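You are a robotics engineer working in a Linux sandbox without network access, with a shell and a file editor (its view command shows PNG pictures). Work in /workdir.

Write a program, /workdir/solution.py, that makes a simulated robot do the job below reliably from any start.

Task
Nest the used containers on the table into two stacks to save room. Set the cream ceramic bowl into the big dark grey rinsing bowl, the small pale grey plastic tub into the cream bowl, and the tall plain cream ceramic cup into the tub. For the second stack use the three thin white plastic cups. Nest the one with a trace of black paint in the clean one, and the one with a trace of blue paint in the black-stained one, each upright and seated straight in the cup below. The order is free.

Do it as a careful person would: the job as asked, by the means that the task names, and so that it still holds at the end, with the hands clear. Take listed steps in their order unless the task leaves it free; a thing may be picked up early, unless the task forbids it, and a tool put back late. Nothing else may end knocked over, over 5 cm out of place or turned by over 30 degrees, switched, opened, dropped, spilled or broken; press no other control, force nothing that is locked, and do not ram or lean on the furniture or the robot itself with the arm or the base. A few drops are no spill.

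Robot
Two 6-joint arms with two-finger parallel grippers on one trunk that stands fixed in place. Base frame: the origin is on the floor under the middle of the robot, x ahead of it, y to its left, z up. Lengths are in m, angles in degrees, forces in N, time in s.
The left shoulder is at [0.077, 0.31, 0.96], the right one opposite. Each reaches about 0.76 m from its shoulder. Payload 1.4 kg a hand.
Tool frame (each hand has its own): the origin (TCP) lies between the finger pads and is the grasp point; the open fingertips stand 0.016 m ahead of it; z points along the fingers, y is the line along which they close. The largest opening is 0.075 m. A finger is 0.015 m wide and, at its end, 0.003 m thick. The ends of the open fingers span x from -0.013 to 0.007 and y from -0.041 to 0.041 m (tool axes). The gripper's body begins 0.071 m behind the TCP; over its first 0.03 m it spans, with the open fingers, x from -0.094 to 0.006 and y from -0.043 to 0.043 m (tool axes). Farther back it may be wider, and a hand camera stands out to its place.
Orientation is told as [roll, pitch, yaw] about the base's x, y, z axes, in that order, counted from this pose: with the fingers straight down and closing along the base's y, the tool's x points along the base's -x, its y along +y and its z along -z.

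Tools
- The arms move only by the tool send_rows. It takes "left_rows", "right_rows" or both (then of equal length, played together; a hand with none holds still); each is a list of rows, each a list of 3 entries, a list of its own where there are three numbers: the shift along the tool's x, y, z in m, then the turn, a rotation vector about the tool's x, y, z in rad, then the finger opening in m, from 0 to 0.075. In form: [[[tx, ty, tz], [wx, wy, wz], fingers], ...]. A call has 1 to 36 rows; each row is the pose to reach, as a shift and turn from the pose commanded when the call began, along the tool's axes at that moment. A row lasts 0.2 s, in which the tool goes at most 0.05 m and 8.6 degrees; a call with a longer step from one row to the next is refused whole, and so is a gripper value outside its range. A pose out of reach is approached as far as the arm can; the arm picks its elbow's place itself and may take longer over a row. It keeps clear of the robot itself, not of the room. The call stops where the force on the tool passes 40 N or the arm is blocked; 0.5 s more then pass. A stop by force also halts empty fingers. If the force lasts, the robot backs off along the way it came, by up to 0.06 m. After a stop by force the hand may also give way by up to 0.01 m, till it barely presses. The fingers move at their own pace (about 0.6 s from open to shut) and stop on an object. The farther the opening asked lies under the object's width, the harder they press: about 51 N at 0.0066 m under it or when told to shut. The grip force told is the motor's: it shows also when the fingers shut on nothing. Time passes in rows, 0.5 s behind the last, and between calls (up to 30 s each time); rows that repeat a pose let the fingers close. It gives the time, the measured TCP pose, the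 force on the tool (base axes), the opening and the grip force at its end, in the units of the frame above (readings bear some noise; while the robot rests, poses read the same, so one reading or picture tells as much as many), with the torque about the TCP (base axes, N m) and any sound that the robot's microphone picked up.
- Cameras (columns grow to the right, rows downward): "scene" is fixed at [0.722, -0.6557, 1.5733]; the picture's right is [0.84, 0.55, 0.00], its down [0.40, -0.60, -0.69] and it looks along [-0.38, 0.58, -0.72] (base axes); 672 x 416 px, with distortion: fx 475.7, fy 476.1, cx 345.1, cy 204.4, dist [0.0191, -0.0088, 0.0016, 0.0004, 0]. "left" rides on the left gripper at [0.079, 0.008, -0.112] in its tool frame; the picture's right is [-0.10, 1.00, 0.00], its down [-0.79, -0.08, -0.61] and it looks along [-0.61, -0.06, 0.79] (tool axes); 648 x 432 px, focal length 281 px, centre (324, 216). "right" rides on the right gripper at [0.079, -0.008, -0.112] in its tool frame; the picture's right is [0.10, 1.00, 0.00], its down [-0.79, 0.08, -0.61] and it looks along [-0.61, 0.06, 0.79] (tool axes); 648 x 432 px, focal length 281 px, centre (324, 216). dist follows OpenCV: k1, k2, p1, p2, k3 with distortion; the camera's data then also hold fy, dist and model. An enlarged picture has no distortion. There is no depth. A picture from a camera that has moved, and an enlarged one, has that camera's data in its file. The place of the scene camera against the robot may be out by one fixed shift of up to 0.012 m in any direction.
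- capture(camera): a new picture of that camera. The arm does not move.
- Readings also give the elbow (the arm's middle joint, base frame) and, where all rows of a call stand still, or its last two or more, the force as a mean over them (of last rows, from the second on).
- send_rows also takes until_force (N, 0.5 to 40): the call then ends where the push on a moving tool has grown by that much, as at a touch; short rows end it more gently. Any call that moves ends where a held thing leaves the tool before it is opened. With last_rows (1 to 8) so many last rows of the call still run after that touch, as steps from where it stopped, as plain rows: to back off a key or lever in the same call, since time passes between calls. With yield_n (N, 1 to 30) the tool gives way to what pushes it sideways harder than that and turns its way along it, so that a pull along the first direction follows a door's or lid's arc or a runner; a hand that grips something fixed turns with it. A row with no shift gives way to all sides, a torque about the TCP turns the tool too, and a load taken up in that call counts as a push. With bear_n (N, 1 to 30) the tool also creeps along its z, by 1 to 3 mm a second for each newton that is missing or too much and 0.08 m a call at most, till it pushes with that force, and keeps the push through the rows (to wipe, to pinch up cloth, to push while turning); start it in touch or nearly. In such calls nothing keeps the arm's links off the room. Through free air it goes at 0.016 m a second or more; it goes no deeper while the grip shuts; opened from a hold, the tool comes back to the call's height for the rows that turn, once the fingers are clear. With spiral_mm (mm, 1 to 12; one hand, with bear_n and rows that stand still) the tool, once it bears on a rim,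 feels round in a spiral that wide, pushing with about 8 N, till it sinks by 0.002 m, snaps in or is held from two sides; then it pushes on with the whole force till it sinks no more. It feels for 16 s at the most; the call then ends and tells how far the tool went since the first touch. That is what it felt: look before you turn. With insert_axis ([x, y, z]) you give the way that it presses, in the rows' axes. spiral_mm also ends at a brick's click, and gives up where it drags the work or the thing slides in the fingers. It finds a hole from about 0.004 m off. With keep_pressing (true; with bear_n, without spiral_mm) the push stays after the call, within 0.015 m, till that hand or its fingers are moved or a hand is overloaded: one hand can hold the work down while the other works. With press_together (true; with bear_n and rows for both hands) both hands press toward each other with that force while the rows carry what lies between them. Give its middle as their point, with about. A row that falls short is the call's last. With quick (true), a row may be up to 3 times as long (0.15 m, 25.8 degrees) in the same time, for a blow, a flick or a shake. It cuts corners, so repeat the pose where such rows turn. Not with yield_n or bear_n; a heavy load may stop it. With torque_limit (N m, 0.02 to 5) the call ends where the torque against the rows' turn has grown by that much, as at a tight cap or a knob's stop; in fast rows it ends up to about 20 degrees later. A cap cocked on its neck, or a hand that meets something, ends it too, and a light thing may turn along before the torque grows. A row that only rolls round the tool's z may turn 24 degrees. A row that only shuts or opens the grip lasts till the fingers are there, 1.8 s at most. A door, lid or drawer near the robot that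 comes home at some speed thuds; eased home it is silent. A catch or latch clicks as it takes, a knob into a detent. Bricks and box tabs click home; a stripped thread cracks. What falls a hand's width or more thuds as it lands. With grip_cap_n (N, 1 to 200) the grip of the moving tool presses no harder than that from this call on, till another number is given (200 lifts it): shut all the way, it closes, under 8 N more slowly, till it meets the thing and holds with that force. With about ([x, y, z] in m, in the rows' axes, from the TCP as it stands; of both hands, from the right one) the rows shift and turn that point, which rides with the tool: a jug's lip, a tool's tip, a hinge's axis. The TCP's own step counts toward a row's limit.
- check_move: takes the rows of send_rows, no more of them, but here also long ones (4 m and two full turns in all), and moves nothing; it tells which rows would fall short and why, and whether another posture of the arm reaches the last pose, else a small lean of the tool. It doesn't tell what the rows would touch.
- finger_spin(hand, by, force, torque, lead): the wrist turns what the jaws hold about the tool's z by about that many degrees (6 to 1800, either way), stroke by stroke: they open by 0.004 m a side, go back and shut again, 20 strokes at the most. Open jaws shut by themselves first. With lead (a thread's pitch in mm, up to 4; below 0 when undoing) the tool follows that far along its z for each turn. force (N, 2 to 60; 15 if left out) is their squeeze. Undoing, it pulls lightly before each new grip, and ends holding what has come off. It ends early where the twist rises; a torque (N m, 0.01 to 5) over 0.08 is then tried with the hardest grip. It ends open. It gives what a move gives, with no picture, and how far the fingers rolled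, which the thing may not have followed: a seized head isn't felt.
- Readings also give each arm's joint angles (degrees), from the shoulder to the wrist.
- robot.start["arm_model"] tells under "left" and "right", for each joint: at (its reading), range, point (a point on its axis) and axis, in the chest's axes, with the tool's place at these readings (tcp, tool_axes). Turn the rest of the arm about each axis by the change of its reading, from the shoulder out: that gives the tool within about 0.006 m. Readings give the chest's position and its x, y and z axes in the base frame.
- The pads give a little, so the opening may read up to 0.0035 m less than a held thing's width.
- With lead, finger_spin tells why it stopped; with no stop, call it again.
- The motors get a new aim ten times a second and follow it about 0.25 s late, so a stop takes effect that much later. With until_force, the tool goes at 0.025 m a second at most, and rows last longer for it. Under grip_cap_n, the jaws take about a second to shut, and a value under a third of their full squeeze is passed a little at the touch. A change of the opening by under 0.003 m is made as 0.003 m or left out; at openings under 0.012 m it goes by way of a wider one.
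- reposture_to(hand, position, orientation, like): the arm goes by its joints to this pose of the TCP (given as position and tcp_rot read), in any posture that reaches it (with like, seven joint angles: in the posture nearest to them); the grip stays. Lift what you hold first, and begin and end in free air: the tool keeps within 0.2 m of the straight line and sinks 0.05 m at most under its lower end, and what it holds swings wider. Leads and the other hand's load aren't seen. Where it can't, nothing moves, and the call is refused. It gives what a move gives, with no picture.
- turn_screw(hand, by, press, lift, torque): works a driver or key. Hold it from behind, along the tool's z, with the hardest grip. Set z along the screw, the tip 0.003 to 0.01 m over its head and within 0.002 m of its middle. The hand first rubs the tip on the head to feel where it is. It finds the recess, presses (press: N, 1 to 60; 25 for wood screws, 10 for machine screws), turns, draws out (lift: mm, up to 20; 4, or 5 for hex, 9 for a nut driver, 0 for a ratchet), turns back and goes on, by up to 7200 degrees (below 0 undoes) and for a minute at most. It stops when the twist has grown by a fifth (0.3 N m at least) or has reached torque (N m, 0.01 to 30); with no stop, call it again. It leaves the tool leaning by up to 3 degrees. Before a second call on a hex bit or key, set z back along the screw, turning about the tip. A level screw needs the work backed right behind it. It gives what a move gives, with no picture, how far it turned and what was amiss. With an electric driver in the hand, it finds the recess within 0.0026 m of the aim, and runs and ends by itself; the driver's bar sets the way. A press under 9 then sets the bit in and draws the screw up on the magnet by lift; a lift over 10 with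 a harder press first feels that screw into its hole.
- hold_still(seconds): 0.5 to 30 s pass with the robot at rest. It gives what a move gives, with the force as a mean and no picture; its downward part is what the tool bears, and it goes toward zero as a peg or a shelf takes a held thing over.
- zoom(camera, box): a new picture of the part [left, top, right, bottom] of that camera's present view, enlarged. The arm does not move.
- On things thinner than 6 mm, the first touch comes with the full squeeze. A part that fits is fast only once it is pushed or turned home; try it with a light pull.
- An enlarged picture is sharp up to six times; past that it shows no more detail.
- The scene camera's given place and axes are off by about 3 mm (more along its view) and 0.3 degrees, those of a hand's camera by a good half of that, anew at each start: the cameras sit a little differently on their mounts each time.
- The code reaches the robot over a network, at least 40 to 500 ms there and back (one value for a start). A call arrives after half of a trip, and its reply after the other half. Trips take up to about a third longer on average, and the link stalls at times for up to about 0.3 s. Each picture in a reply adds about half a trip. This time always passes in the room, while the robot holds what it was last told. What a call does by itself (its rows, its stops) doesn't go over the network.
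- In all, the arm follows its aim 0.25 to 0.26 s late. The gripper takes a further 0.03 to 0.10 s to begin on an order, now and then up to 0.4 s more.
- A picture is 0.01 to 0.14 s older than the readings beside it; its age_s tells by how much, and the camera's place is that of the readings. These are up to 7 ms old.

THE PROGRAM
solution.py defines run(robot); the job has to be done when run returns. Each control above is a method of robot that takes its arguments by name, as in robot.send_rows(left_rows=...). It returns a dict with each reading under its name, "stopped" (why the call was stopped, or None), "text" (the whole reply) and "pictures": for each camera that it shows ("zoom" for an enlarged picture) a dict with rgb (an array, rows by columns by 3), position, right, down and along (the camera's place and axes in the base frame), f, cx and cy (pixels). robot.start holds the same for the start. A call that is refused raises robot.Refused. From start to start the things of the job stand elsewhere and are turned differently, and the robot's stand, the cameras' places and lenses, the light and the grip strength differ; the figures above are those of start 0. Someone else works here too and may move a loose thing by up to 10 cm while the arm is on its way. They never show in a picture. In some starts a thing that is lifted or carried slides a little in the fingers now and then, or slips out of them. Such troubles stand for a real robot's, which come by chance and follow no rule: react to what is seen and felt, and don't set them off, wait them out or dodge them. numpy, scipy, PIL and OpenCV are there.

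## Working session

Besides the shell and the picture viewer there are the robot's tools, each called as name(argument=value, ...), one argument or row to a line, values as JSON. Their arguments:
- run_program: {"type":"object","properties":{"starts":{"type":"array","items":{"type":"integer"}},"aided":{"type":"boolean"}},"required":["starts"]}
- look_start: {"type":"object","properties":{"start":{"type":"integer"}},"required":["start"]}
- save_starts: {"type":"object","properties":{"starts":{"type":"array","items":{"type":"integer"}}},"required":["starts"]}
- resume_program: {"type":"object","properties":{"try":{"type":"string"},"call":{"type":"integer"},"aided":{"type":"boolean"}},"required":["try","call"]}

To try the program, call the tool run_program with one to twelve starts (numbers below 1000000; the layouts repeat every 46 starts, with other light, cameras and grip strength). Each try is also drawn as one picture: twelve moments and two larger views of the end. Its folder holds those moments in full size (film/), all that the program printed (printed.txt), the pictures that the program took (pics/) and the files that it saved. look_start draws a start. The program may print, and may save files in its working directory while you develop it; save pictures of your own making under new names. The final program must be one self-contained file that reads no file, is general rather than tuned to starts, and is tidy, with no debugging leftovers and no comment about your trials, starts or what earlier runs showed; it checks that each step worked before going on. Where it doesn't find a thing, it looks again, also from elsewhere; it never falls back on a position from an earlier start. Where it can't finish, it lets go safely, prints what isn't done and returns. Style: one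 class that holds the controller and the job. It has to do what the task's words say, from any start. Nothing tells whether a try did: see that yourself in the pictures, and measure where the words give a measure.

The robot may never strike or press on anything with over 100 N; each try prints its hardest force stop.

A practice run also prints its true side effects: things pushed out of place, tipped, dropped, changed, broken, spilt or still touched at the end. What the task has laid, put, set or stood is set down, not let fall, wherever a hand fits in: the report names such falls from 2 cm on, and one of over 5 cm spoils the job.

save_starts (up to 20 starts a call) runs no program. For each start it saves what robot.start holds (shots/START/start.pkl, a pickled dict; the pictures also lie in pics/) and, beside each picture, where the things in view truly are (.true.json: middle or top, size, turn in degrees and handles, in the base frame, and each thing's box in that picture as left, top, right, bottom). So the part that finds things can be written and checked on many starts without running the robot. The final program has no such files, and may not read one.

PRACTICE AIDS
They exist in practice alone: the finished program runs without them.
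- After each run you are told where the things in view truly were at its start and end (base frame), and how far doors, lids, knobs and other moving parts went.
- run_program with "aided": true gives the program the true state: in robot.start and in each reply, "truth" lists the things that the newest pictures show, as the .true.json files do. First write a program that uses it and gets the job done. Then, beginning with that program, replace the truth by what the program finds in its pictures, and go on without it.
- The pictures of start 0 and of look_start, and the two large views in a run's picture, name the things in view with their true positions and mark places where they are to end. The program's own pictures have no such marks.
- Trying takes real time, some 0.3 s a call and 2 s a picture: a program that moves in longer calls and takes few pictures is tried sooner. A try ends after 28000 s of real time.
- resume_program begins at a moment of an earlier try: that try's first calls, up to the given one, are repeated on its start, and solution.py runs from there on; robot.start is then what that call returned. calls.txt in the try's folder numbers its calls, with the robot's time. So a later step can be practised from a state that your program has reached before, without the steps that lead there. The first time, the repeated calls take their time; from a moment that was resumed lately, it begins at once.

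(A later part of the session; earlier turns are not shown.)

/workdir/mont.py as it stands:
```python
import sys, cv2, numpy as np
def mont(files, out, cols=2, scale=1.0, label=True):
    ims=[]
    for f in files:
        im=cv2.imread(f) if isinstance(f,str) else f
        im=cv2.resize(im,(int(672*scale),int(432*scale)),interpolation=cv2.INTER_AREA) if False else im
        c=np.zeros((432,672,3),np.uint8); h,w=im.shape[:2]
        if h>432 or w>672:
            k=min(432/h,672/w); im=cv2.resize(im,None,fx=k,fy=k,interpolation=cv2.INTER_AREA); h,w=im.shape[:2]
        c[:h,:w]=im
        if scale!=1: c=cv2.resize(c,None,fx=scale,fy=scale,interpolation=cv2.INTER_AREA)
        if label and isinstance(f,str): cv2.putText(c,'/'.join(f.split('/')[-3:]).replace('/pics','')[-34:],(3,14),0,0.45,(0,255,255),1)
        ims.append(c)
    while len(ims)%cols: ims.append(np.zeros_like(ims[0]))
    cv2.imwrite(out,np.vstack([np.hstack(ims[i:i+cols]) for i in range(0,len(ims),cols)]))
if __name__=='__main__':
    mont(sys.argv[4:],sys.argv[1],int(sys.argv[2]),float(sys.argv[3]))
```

View /workdir/pics/ends_v4.png

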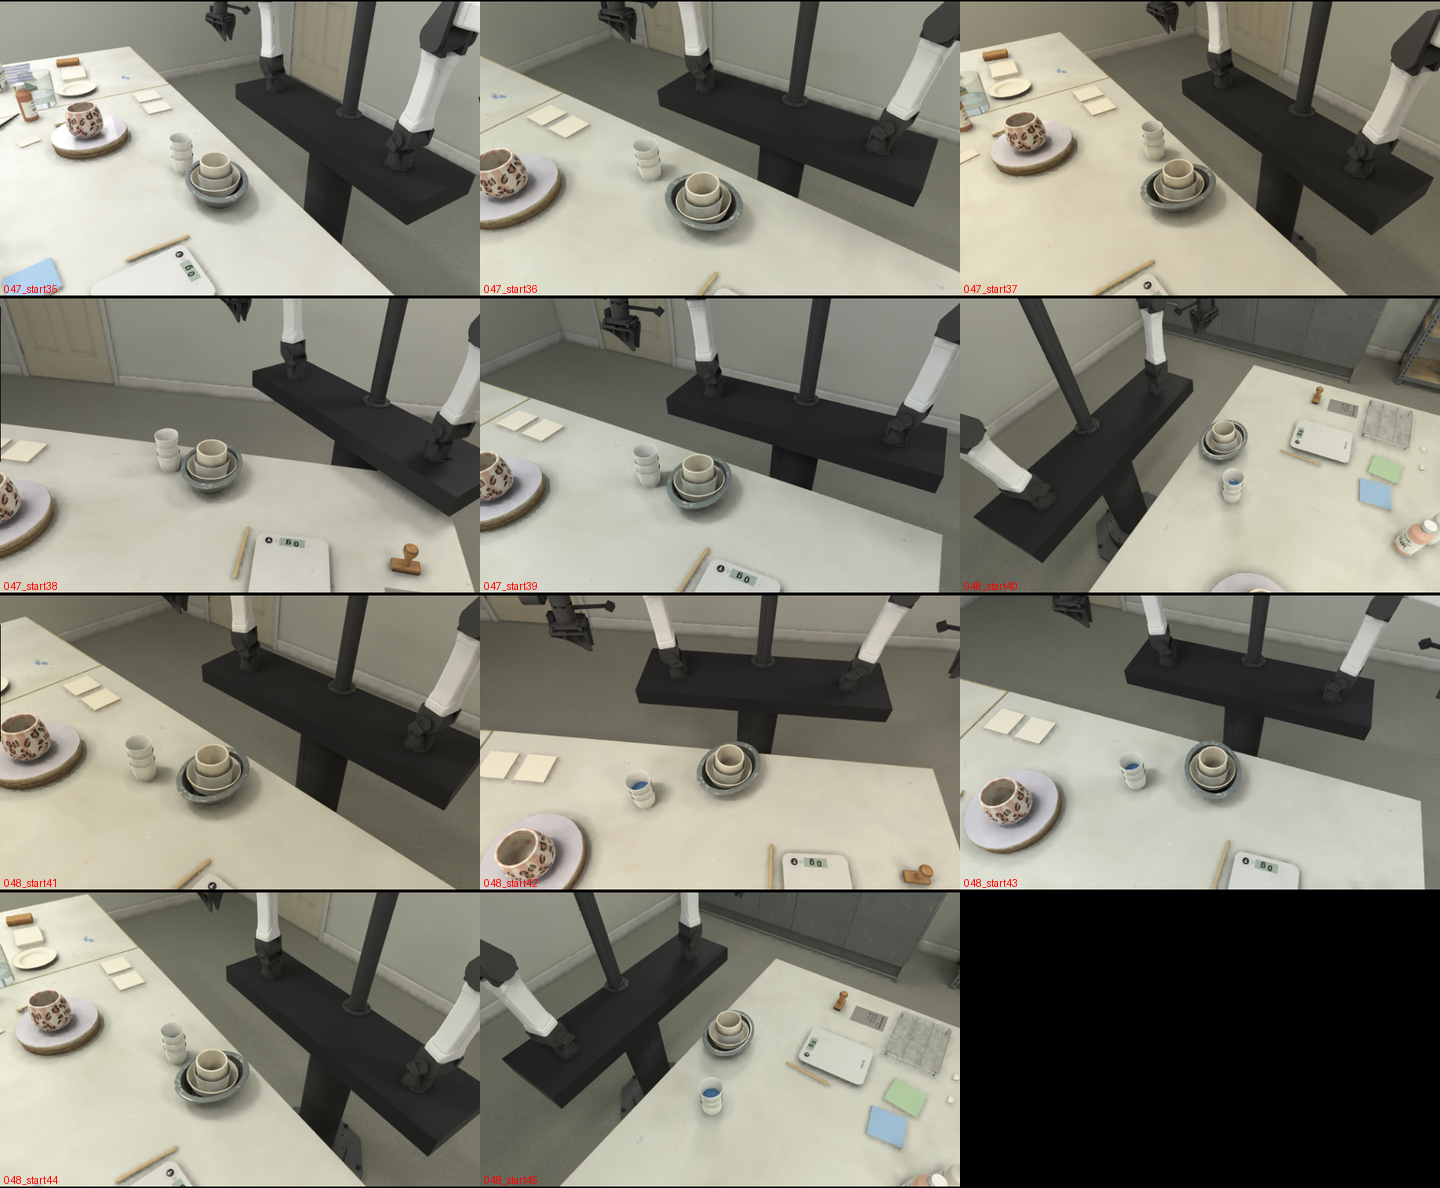

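run_program(
  starts=[5003,18274,73519,240817,391066,628431,907752],
)

```text
start 5003: the program ran to its end; ended at 289 s after 238 calls; force stops 0; side effects: none; picture: runs/049_start5003/film.png
truly, at the start (base frame, m): blank bowl middle [0.424, 0.393, 0.778], turned -172.0 degrees; grey rinsing bowl middle [0.485, 0.048, 0.782], turned 85.0 degrees; shard tub middle [0.58, 0.25, 0.78], turned -90.0 degrees; blank cup middle [0.732, -0.147, 0.795], turned 8.0 degrees; black paint cup middle [0.398, -0.297, 0.778], turned -178.0 degrees; mixing cup middle [0.521, -0.124, 0.778], turned 103.0 degrees; blue paint cup middle [0.54, -0.234, 0.778], turned -6.0 degrees; kitchen scale tare button middle [0.668, 0.219, 0.769], slid to -0.0 (shut 0.0, open 0.002)
truly, at the end (base frame, m): blank bowl middle [0.485, 0.043, 0.788], turned 132.0 degrees; grey rinsing bowl middle [0.485, 0.048, 0.782], turned 85.0 degrees; shard tub middle [0.485, 0.044, 0.805], turned -123.0 degrees; blank cup middle [0.484, 0.044, 0.824], turned 25.0 degrees; black paint cup middle [0.521, -0.123, 0.809], turned -158.0 degrees; mixing cup middle [0.521, -0.124, 0.778], turned 102.0 degrees; blue paint cup middle [0.521, -0.123, 0.841], turned 3.0 degrees; blank tile middle [0.45, -0.6, 0.754], turned -90.0 degrees
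truly, parts that move: kitchen scale tare button slides from 0 (shut) to 2 (open) mm: -0 at the start, -0 to -0 on the way, -0 at the end; lilac turntable turns from 0 (shut) to 360 (open) degrees: -0 at the start, -0 to -0 on the way, -0 at the end

start 18274: the program ran to its end; ended at 389 s after 242 calls; force stops 0; side effects: none; picture: runs/049_start18274/film.png
truly, at the start (base frame, m): blank bowl middle [0.428, 0.361, 0.778], turned 8.0 degrees; grey rinsing bowl middle [0.443, -0.007, 0.782], turned 28.0 degrees; shard tub middle [0.58, 0.2, 0.78], turned -90.0 degrees; blank cup middle [0.702, -0.022, 0.795], turned 176.0 degrees; black paint cup middle [0.385, -0.353, 0.778], turned 61.0 degrees; mixing cup middle [0.404, -0.23, 0.778], turned 36.0 degrees; blue paint cup middle [0.566, -0.31, 0.778], turned -80.0 degrees; kitchen scale tare button middle [0.668, 0.169, 0.769], slid to -0.0 (shut 0.0, open 0.002)
truly, at the end (base frame, m): blank bowl middle [0.444, -0.007, 0.786], turned -26.0 degrees; grey rinsing bowl middle [0.445, -0.007, 0.782], turned 27.0 degrees; shard tub middle [0.448, -0.007, 0.803], turned -110.0 degrees; blank cup middle [0.446, -0.007, 0.822], turned -177.0 degrees; black paint cup middle [0.405, -0.231, 0.808], turned 84.0 degrees; mixing cup middle [0.405, -0.231, 0.778], turned 35.0 degrees; blue paint cup middle [0.404, -0.231, 0.84], turned -65.0 degrees; blank tile middle [0.45, -0.65, 0.754], turned -90.0 degrees
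truly, parts that move: kitchen scale tare button slides from 0 (shut) to 2 (open) mm: -0 at the start, -0 to -0 on the way, -0 at the end; lilac turntable turns from 0 (shut) to 360 (open) degrees: -0 at the start, -0 to -0 on the way, -0 at the end

start 73519: the program ran to its end; ended at 270 s after 225 calls; force stops 0; side effects: none; picture: runs/049_start73519/film.png
truly, at the start (base frame, m): blank bowl middle [0.331, 0.035, 0.778], turned -6.0 degrees; grey rinsing bowl middle [0.343, -0.203, 0.782], turned -21.0 degrees; shard tub middle [0.48, 0.0, 0.78], turned -90.0 degrees; blank cup middle [0.7, -0.367, 0.795], turned 16.0 degrees; black paint cup middle [0.247, -0.485, 0.778], turned -24.0 degrees; mixing cup middle [0.474, -0.422, 0.778], turned 43.0 degrees; blue paint cup middle [0.454, -0.563, 0.778], turned -162.0 degrees; rubber stamp middle [0.57, 0.28, 0.789], turned -90.0 degrees; wooden stirring stick middle [0.6, -0.09, 0.754], turned 0.0 degrees; kitchen scale tare button middle [0.568, -0.031, 0.769], slid to -0.0 (shut 0.0, open 0.002)
truly, at the end (base frame, m): blank bowl middle [0.336, -0.207, 0.79], turned 44.0 degrees; grey rinsing bowl middle [0.341, -0.208, 0.782], turned -20.0 degrees; shard tub middle [0.336, -0.207, 0.807], turned -106.0 degrees; blank cup middle [0.336, -0.206, 0.826], turned 69.0 degrees; black paint cup middle [0.476, -0.418, 0.809], turned 35.0 degrees; mixing cup middle [0.476, -0.418, 0.778], turned 42.0 degrees; blue paint cup middle [0.476, -0.418, 0.84], turned -139.0 degrees
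truly, parts that move: kitchen scale tare button slides from 0 (shut) to 2 (open) mm: -0 at the start, -0 to -0 on the way, -0 at the end; lilac turntable turns from 0 (shut) to 360 (open) degrees: -0 at the start, -0 to -0 on the way, -0 at the end

start 240817: the program ran to its end; ended at 396 s after 292 calls; force stops 0; side effects: none; picture: runs/049_start240817/film.png
truly, at the start (base frame, m): blank bowl middle [0.396, 0.242, 0.778], turned -28.0 degrees; grey rinsing bowl middle [0.408, -0.073, 0.782], turned -105.0 degrees; shard tub middle [0.58, 0.1, 0.78], turned -90.0 degrees; blank cup middle [0.79, -0.234, 0.795], turned -85.0 degrees; black paint cup middle [0.362, -0.402, 0.778], turned -5.0 degrees; mixing cup middle [0.542, -0.268, 0.778], turned 18.0 degrees; blue paint cup middle [0.495, -0.44, 0.778], turned 175.0 degrees
truly, at the end (base frame, m): blank bowl middle [0.407, -0.073, 0.785], turned -77.0 degrees; grey rinsing bowl middle [0.407, -0.072, 0.782], turned -104.0 degrees; shard tub middle [0.409, -0.07, 0.803], turned -139.0 degrees; blank cup middle [0.408, -0.072, 0.821], turned 14.0 degrees; black paint cup middle [0.546, -0.268, 0.81], turned 4.0 degrees; mixing cup middle [0.546, -0.268, 0.778], turned 18.0 degrees; blue paint cup middle [0.546, -0.268, 0.841], turned -173.0 degrees
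truly, parts that move: kitchen scale tare button slides from 0 (shut) to 2 (open) mm: -0 at the start, -0 to -0 on the way, -0 at the end; lilac turntable turns from 0 (shut) to 360 (open) degrees: -0 at the start, -0 to -0 on the way, -0 at the end
Setback: the mug slipped out of the fingers.

start 391066: the program ran to its end; ended at 322 s after 250 calls; force stops 0; side effects: none; picture: runs/049_start391066/film.png
truly, at the start (base frame, m): blank bowl middle [0.403, 0.341, 0.778], turned -107.0 degrees; grey rinsing bowl middle [0.492, -0.03, 0.782], turned -2.0 degrees; shard tub middle [0.58, 0.2, 0.78], turned -90.0 degrees; blank cup middle [0.662, -0.069, 0.795], turned 6.0 degrees; black paint cup middle [0.384, -0.304, 0.778], turned -112.0 degrees; mixing cup middle [0.552, -0.177, 0.778], turned -159.0 degrees; blue paint cup middle [0.521, -0.377, 0.778], turned 139.0 degrees
truly, at the end (base frame, m): blank bowl middle [0.486, -0.03, 0.788], turned -161.0 degrees; grey rinsing bowl middle [0.489, -0.029, 0.782], turned -2.0 degrees; shard tub middle [0.488, -0.027, 0.805], turned -136.0 degrees; blank cup middle [0.488, -0.029, 0.823], turned 22.0 degrees; black paint cup middle [0.553, -0.175, 0.81], turned -96.0 degrees; mixing cup middle [0.553, -0.175, 0.778], turned -158.0 degrees; blue paint cup middle [0.553, -0.174, 0.842], turned 146.0 degrees; blank tile middle [0.45, -0.65, 0.754], turned -90.0 degrees
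truly, parts that move: lilac turntable turns from 0 (shut) to 360 (open) degrees: -0 at the start, -0 to -0 on the way, -0 at the end; kitchen scale tare button slides from 0 (shut) to 2 (open) mm: -0 at the start, -0 to -0 on the way, -0 at the end

start 628431: the program ran to its end; ended at 342 s after 224 calls; force stops 0; side effects: none; picture: runs/049_start628431/film.png
truly, at the start (base frame, m): blank bowl middle [0.409, 0.37, 0.778], turned -109.0 degrees; grey rinsing bowl middle [0.463, 0.114, 0.782], turned -10.0 degrees; shard tub middle [0.58, 0.3, 0.78], turned -90.0 degrees; blank cup middle [0.7, -0.072, 0.795], turned 115.0 degrees; black paint cup middle [0.337, -0.239, 0.778], turned -6.0 degrees; mixing cup middle [0.463, -0.056, 0.778], turned 32.0 degrees; blue paint cup middle [0.52, -0.291, 0.778], turned 9.0 degrees
truly, at the end (base frame, m): blank bowl middle [0.469, 0.119, 0.789], turned -173.0 degrees; grey rinsing bowl middle [0.468, 0.12, 0.782], turned -11.0 degrees; shard tub middle [0.468, 0.122, 0.806], turned -110.0 degrees; blank cup middle [0.468, 0.12, 0.825], turned 130.0 degrees; black paint cup middle [0.463, -0.055, 0.809], turned 2.0 degrees; mixing cup middle [0.463, -0.055, 0.778], turned 33.0 degrees; blue paint cup middle [0.462, -0.054, 0.841], turned 28.0 degrees; blank tile middle [0.45, -0.55, 0.754], turned -90.0 degrees; blank tile middle [0.45, -0.68, 0.754], turned -90.0 degrees
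truly, parts that move: kitchen scale tare button slides from 0 (shut) to 2 (open) mm: -0 at the start, -0 to -0 on the way, -0 at the end; lilac turntable turns from 0 (shut) to 360 (open) degrees: -0 at the start, -0 to -0 on the way, -0 at the end

start 907752: the program ran to its end; ended at 329 s after 250 calls; force stops 0; side effects: none; picture: runs/049_start907752/film.png
truly, at the start (base frame, m): blank bowl middle [0.364, 0.265, 0.778], turned -83.0 degrees; grey rinsing bowl middle [0.432, -0.073, 0.782], turned -12.0 degrees; shard tub middle [0.58, 0.15, 0.78], turned -90.0 degrees; blank cup middle [0.73, -0.24, 0.795], turned -50.0 degrees; black paint cup middle [0.358, -0.274, 0.778], turned 146.0 degrees; mixing cup middle [0.475, -0.281, 0.778], turned -92.0 degrees; blue paint cup middle [0.522, -0.402, 0.778], turned 166.0 degrees; kitchen scale tare button middle [0.668, 0.119, 0.769], slid to -0.0 (shut 0.0, open 0.002)
truly, at the end (base frame, m): blank bowl middle [0.433, -0.073, 0.79], turned -176.0 degrees; grey rinsing bowl middle [0.433, -0.073, 0.782], turned -12.0 degrees; shard tub middle [0.434, -0.073, 0.807], turned -103.0 degrees; blank cup middle [0.433, -0.073, 0.826], turned -39.0 degrees; black paint cup middle [0.476, -0.279, 0.809], turned 136.0 degrees; mixing cup middle [0.476, -0.28, 0.778], turned -92.0 degrees; blue paint cup middle [0.476, -0.279, 0.84], turned -173.0 degrees; blank tile middle [0.45, -0.7, 0.754], turned -90.0 degrees
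truly, parts that move: kitchen scale tare button slides from 0 (shut) to 2 (open) mm: -0 at the start, -0 to -0 on the way, -0 at the end; lilac turntable turns from 0 (shut) to 360 (open) degrees: -0 at the start, -0 to -0 on the way, -0 at the end
Setback: the tub is no longer where it was.
```

```bash
cd /workdir && ls runs/048_start45/pics | tail -8; cmp solution.py final_v4.py && echo same
```

```text
267_right.json
267_right.png
271_scene.json
271_scene.png
272_zoom.json
272_zoom.png
273_zoom.json
273_zoom.png
same
```

```bash
cd /workdir && python3 mont.py pics/m.png 2 1.0 runs/048_start45/pics/267_right.png runs/048_start45/pics/272_zoom.png runs/048_start45/pics/273_zoom.png runs/049_start240817/film/11_*.png; python3 - <<'E'
import glob
from PIL import Image, ImageDraw
fs=sorted(glob.glob('runs/049_start*/film/11_*.png'))
w,h=480,300
M=Image.new('RGB',(3*w,3*h))
for k,f in enumerate(fs):
    t=Image.open(f).convert('RGB').resize((w,h),Image.LANCZOS); ImageDraw.Draw(t).text((4,h-14),f.split('/')[1],fill=(255,0,0))
    M.paste(t,((k%3)*w,(k//3)*h))
M.save('pics/ends_v4b.png')
E
```

```text
(no output)
```

View /workdir/pics/m.png

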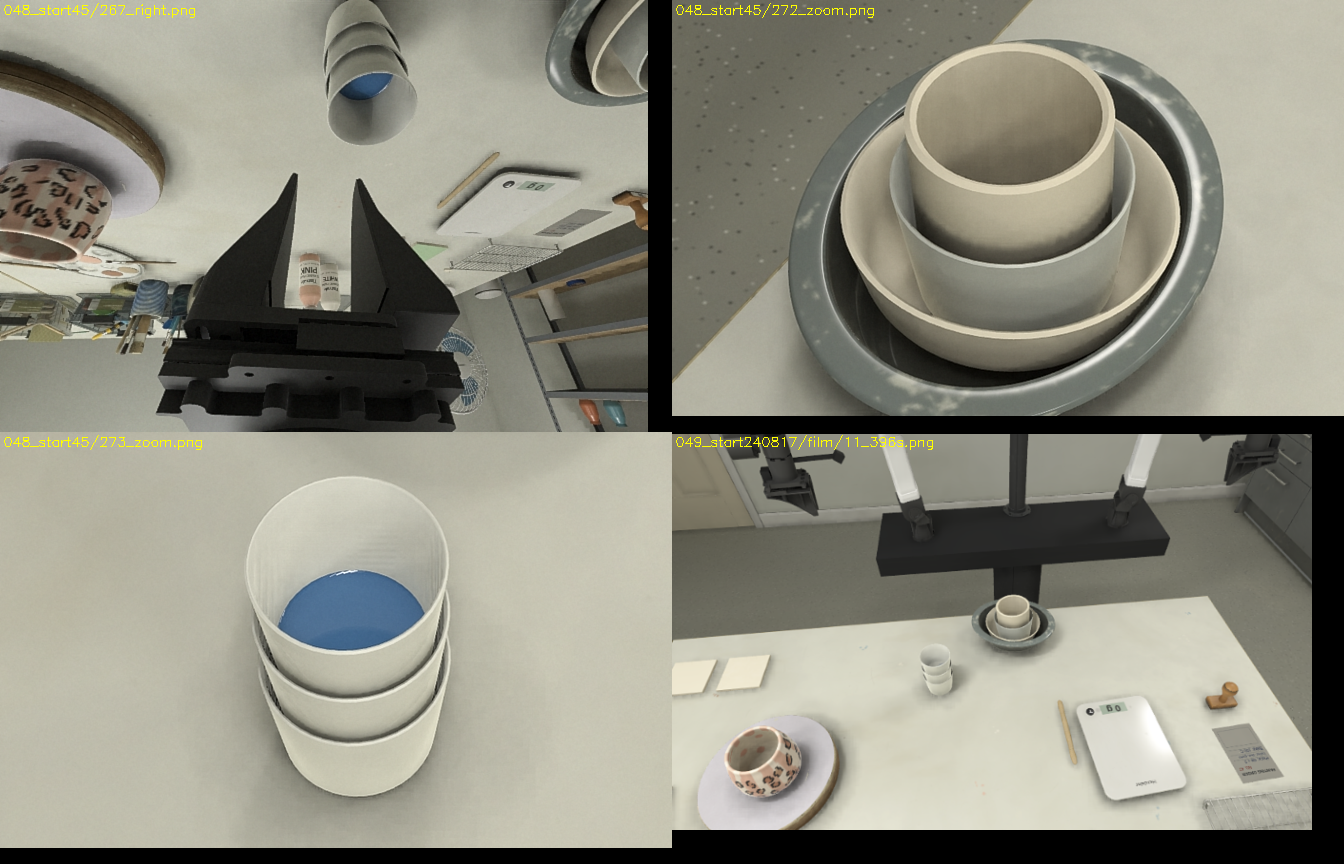

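View /workdir/pics/ends_v4b.png

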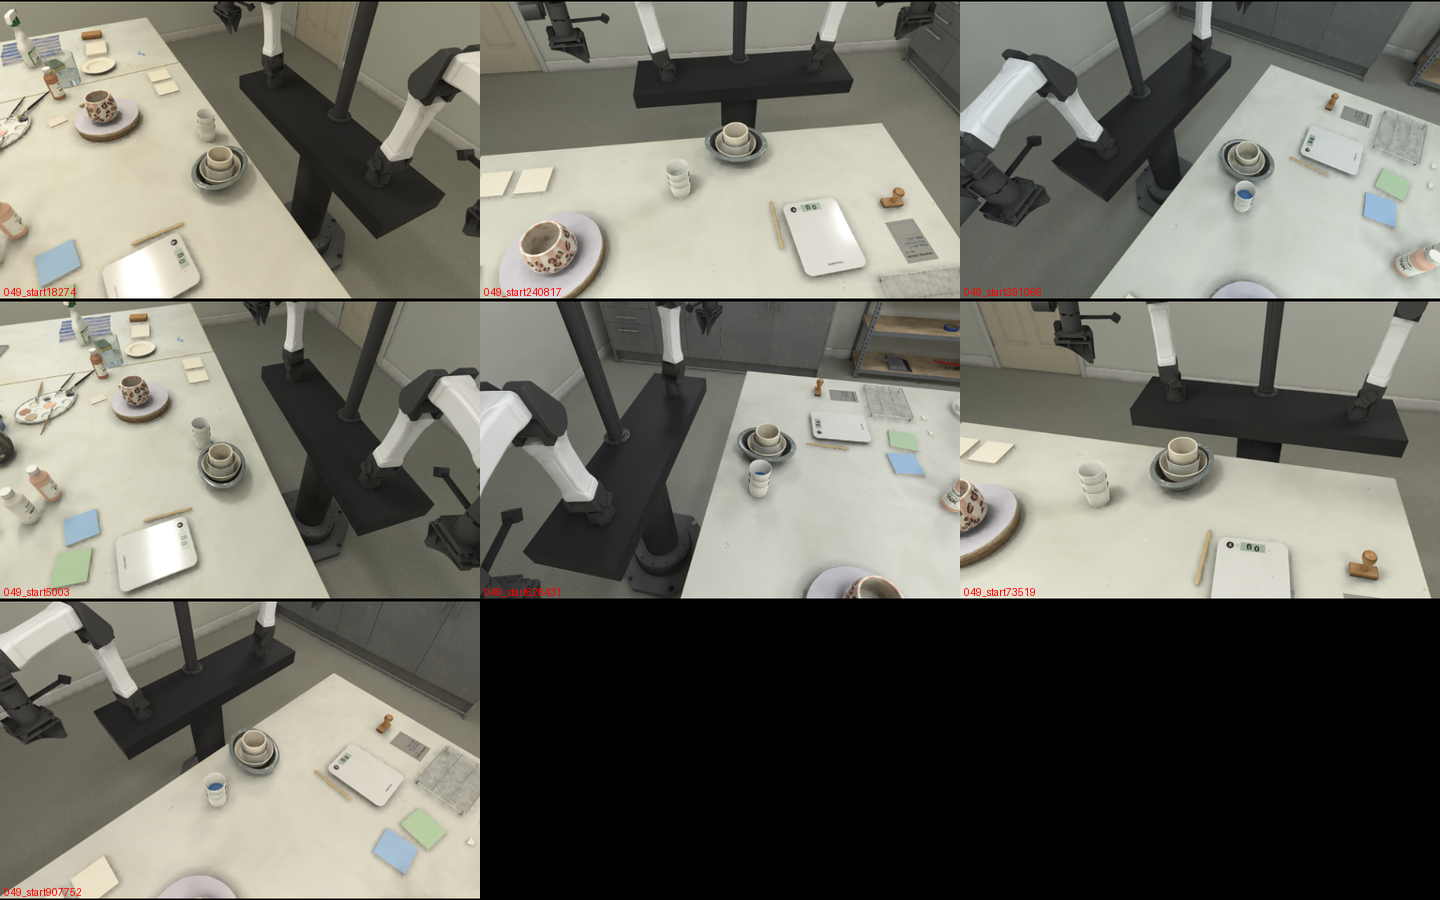

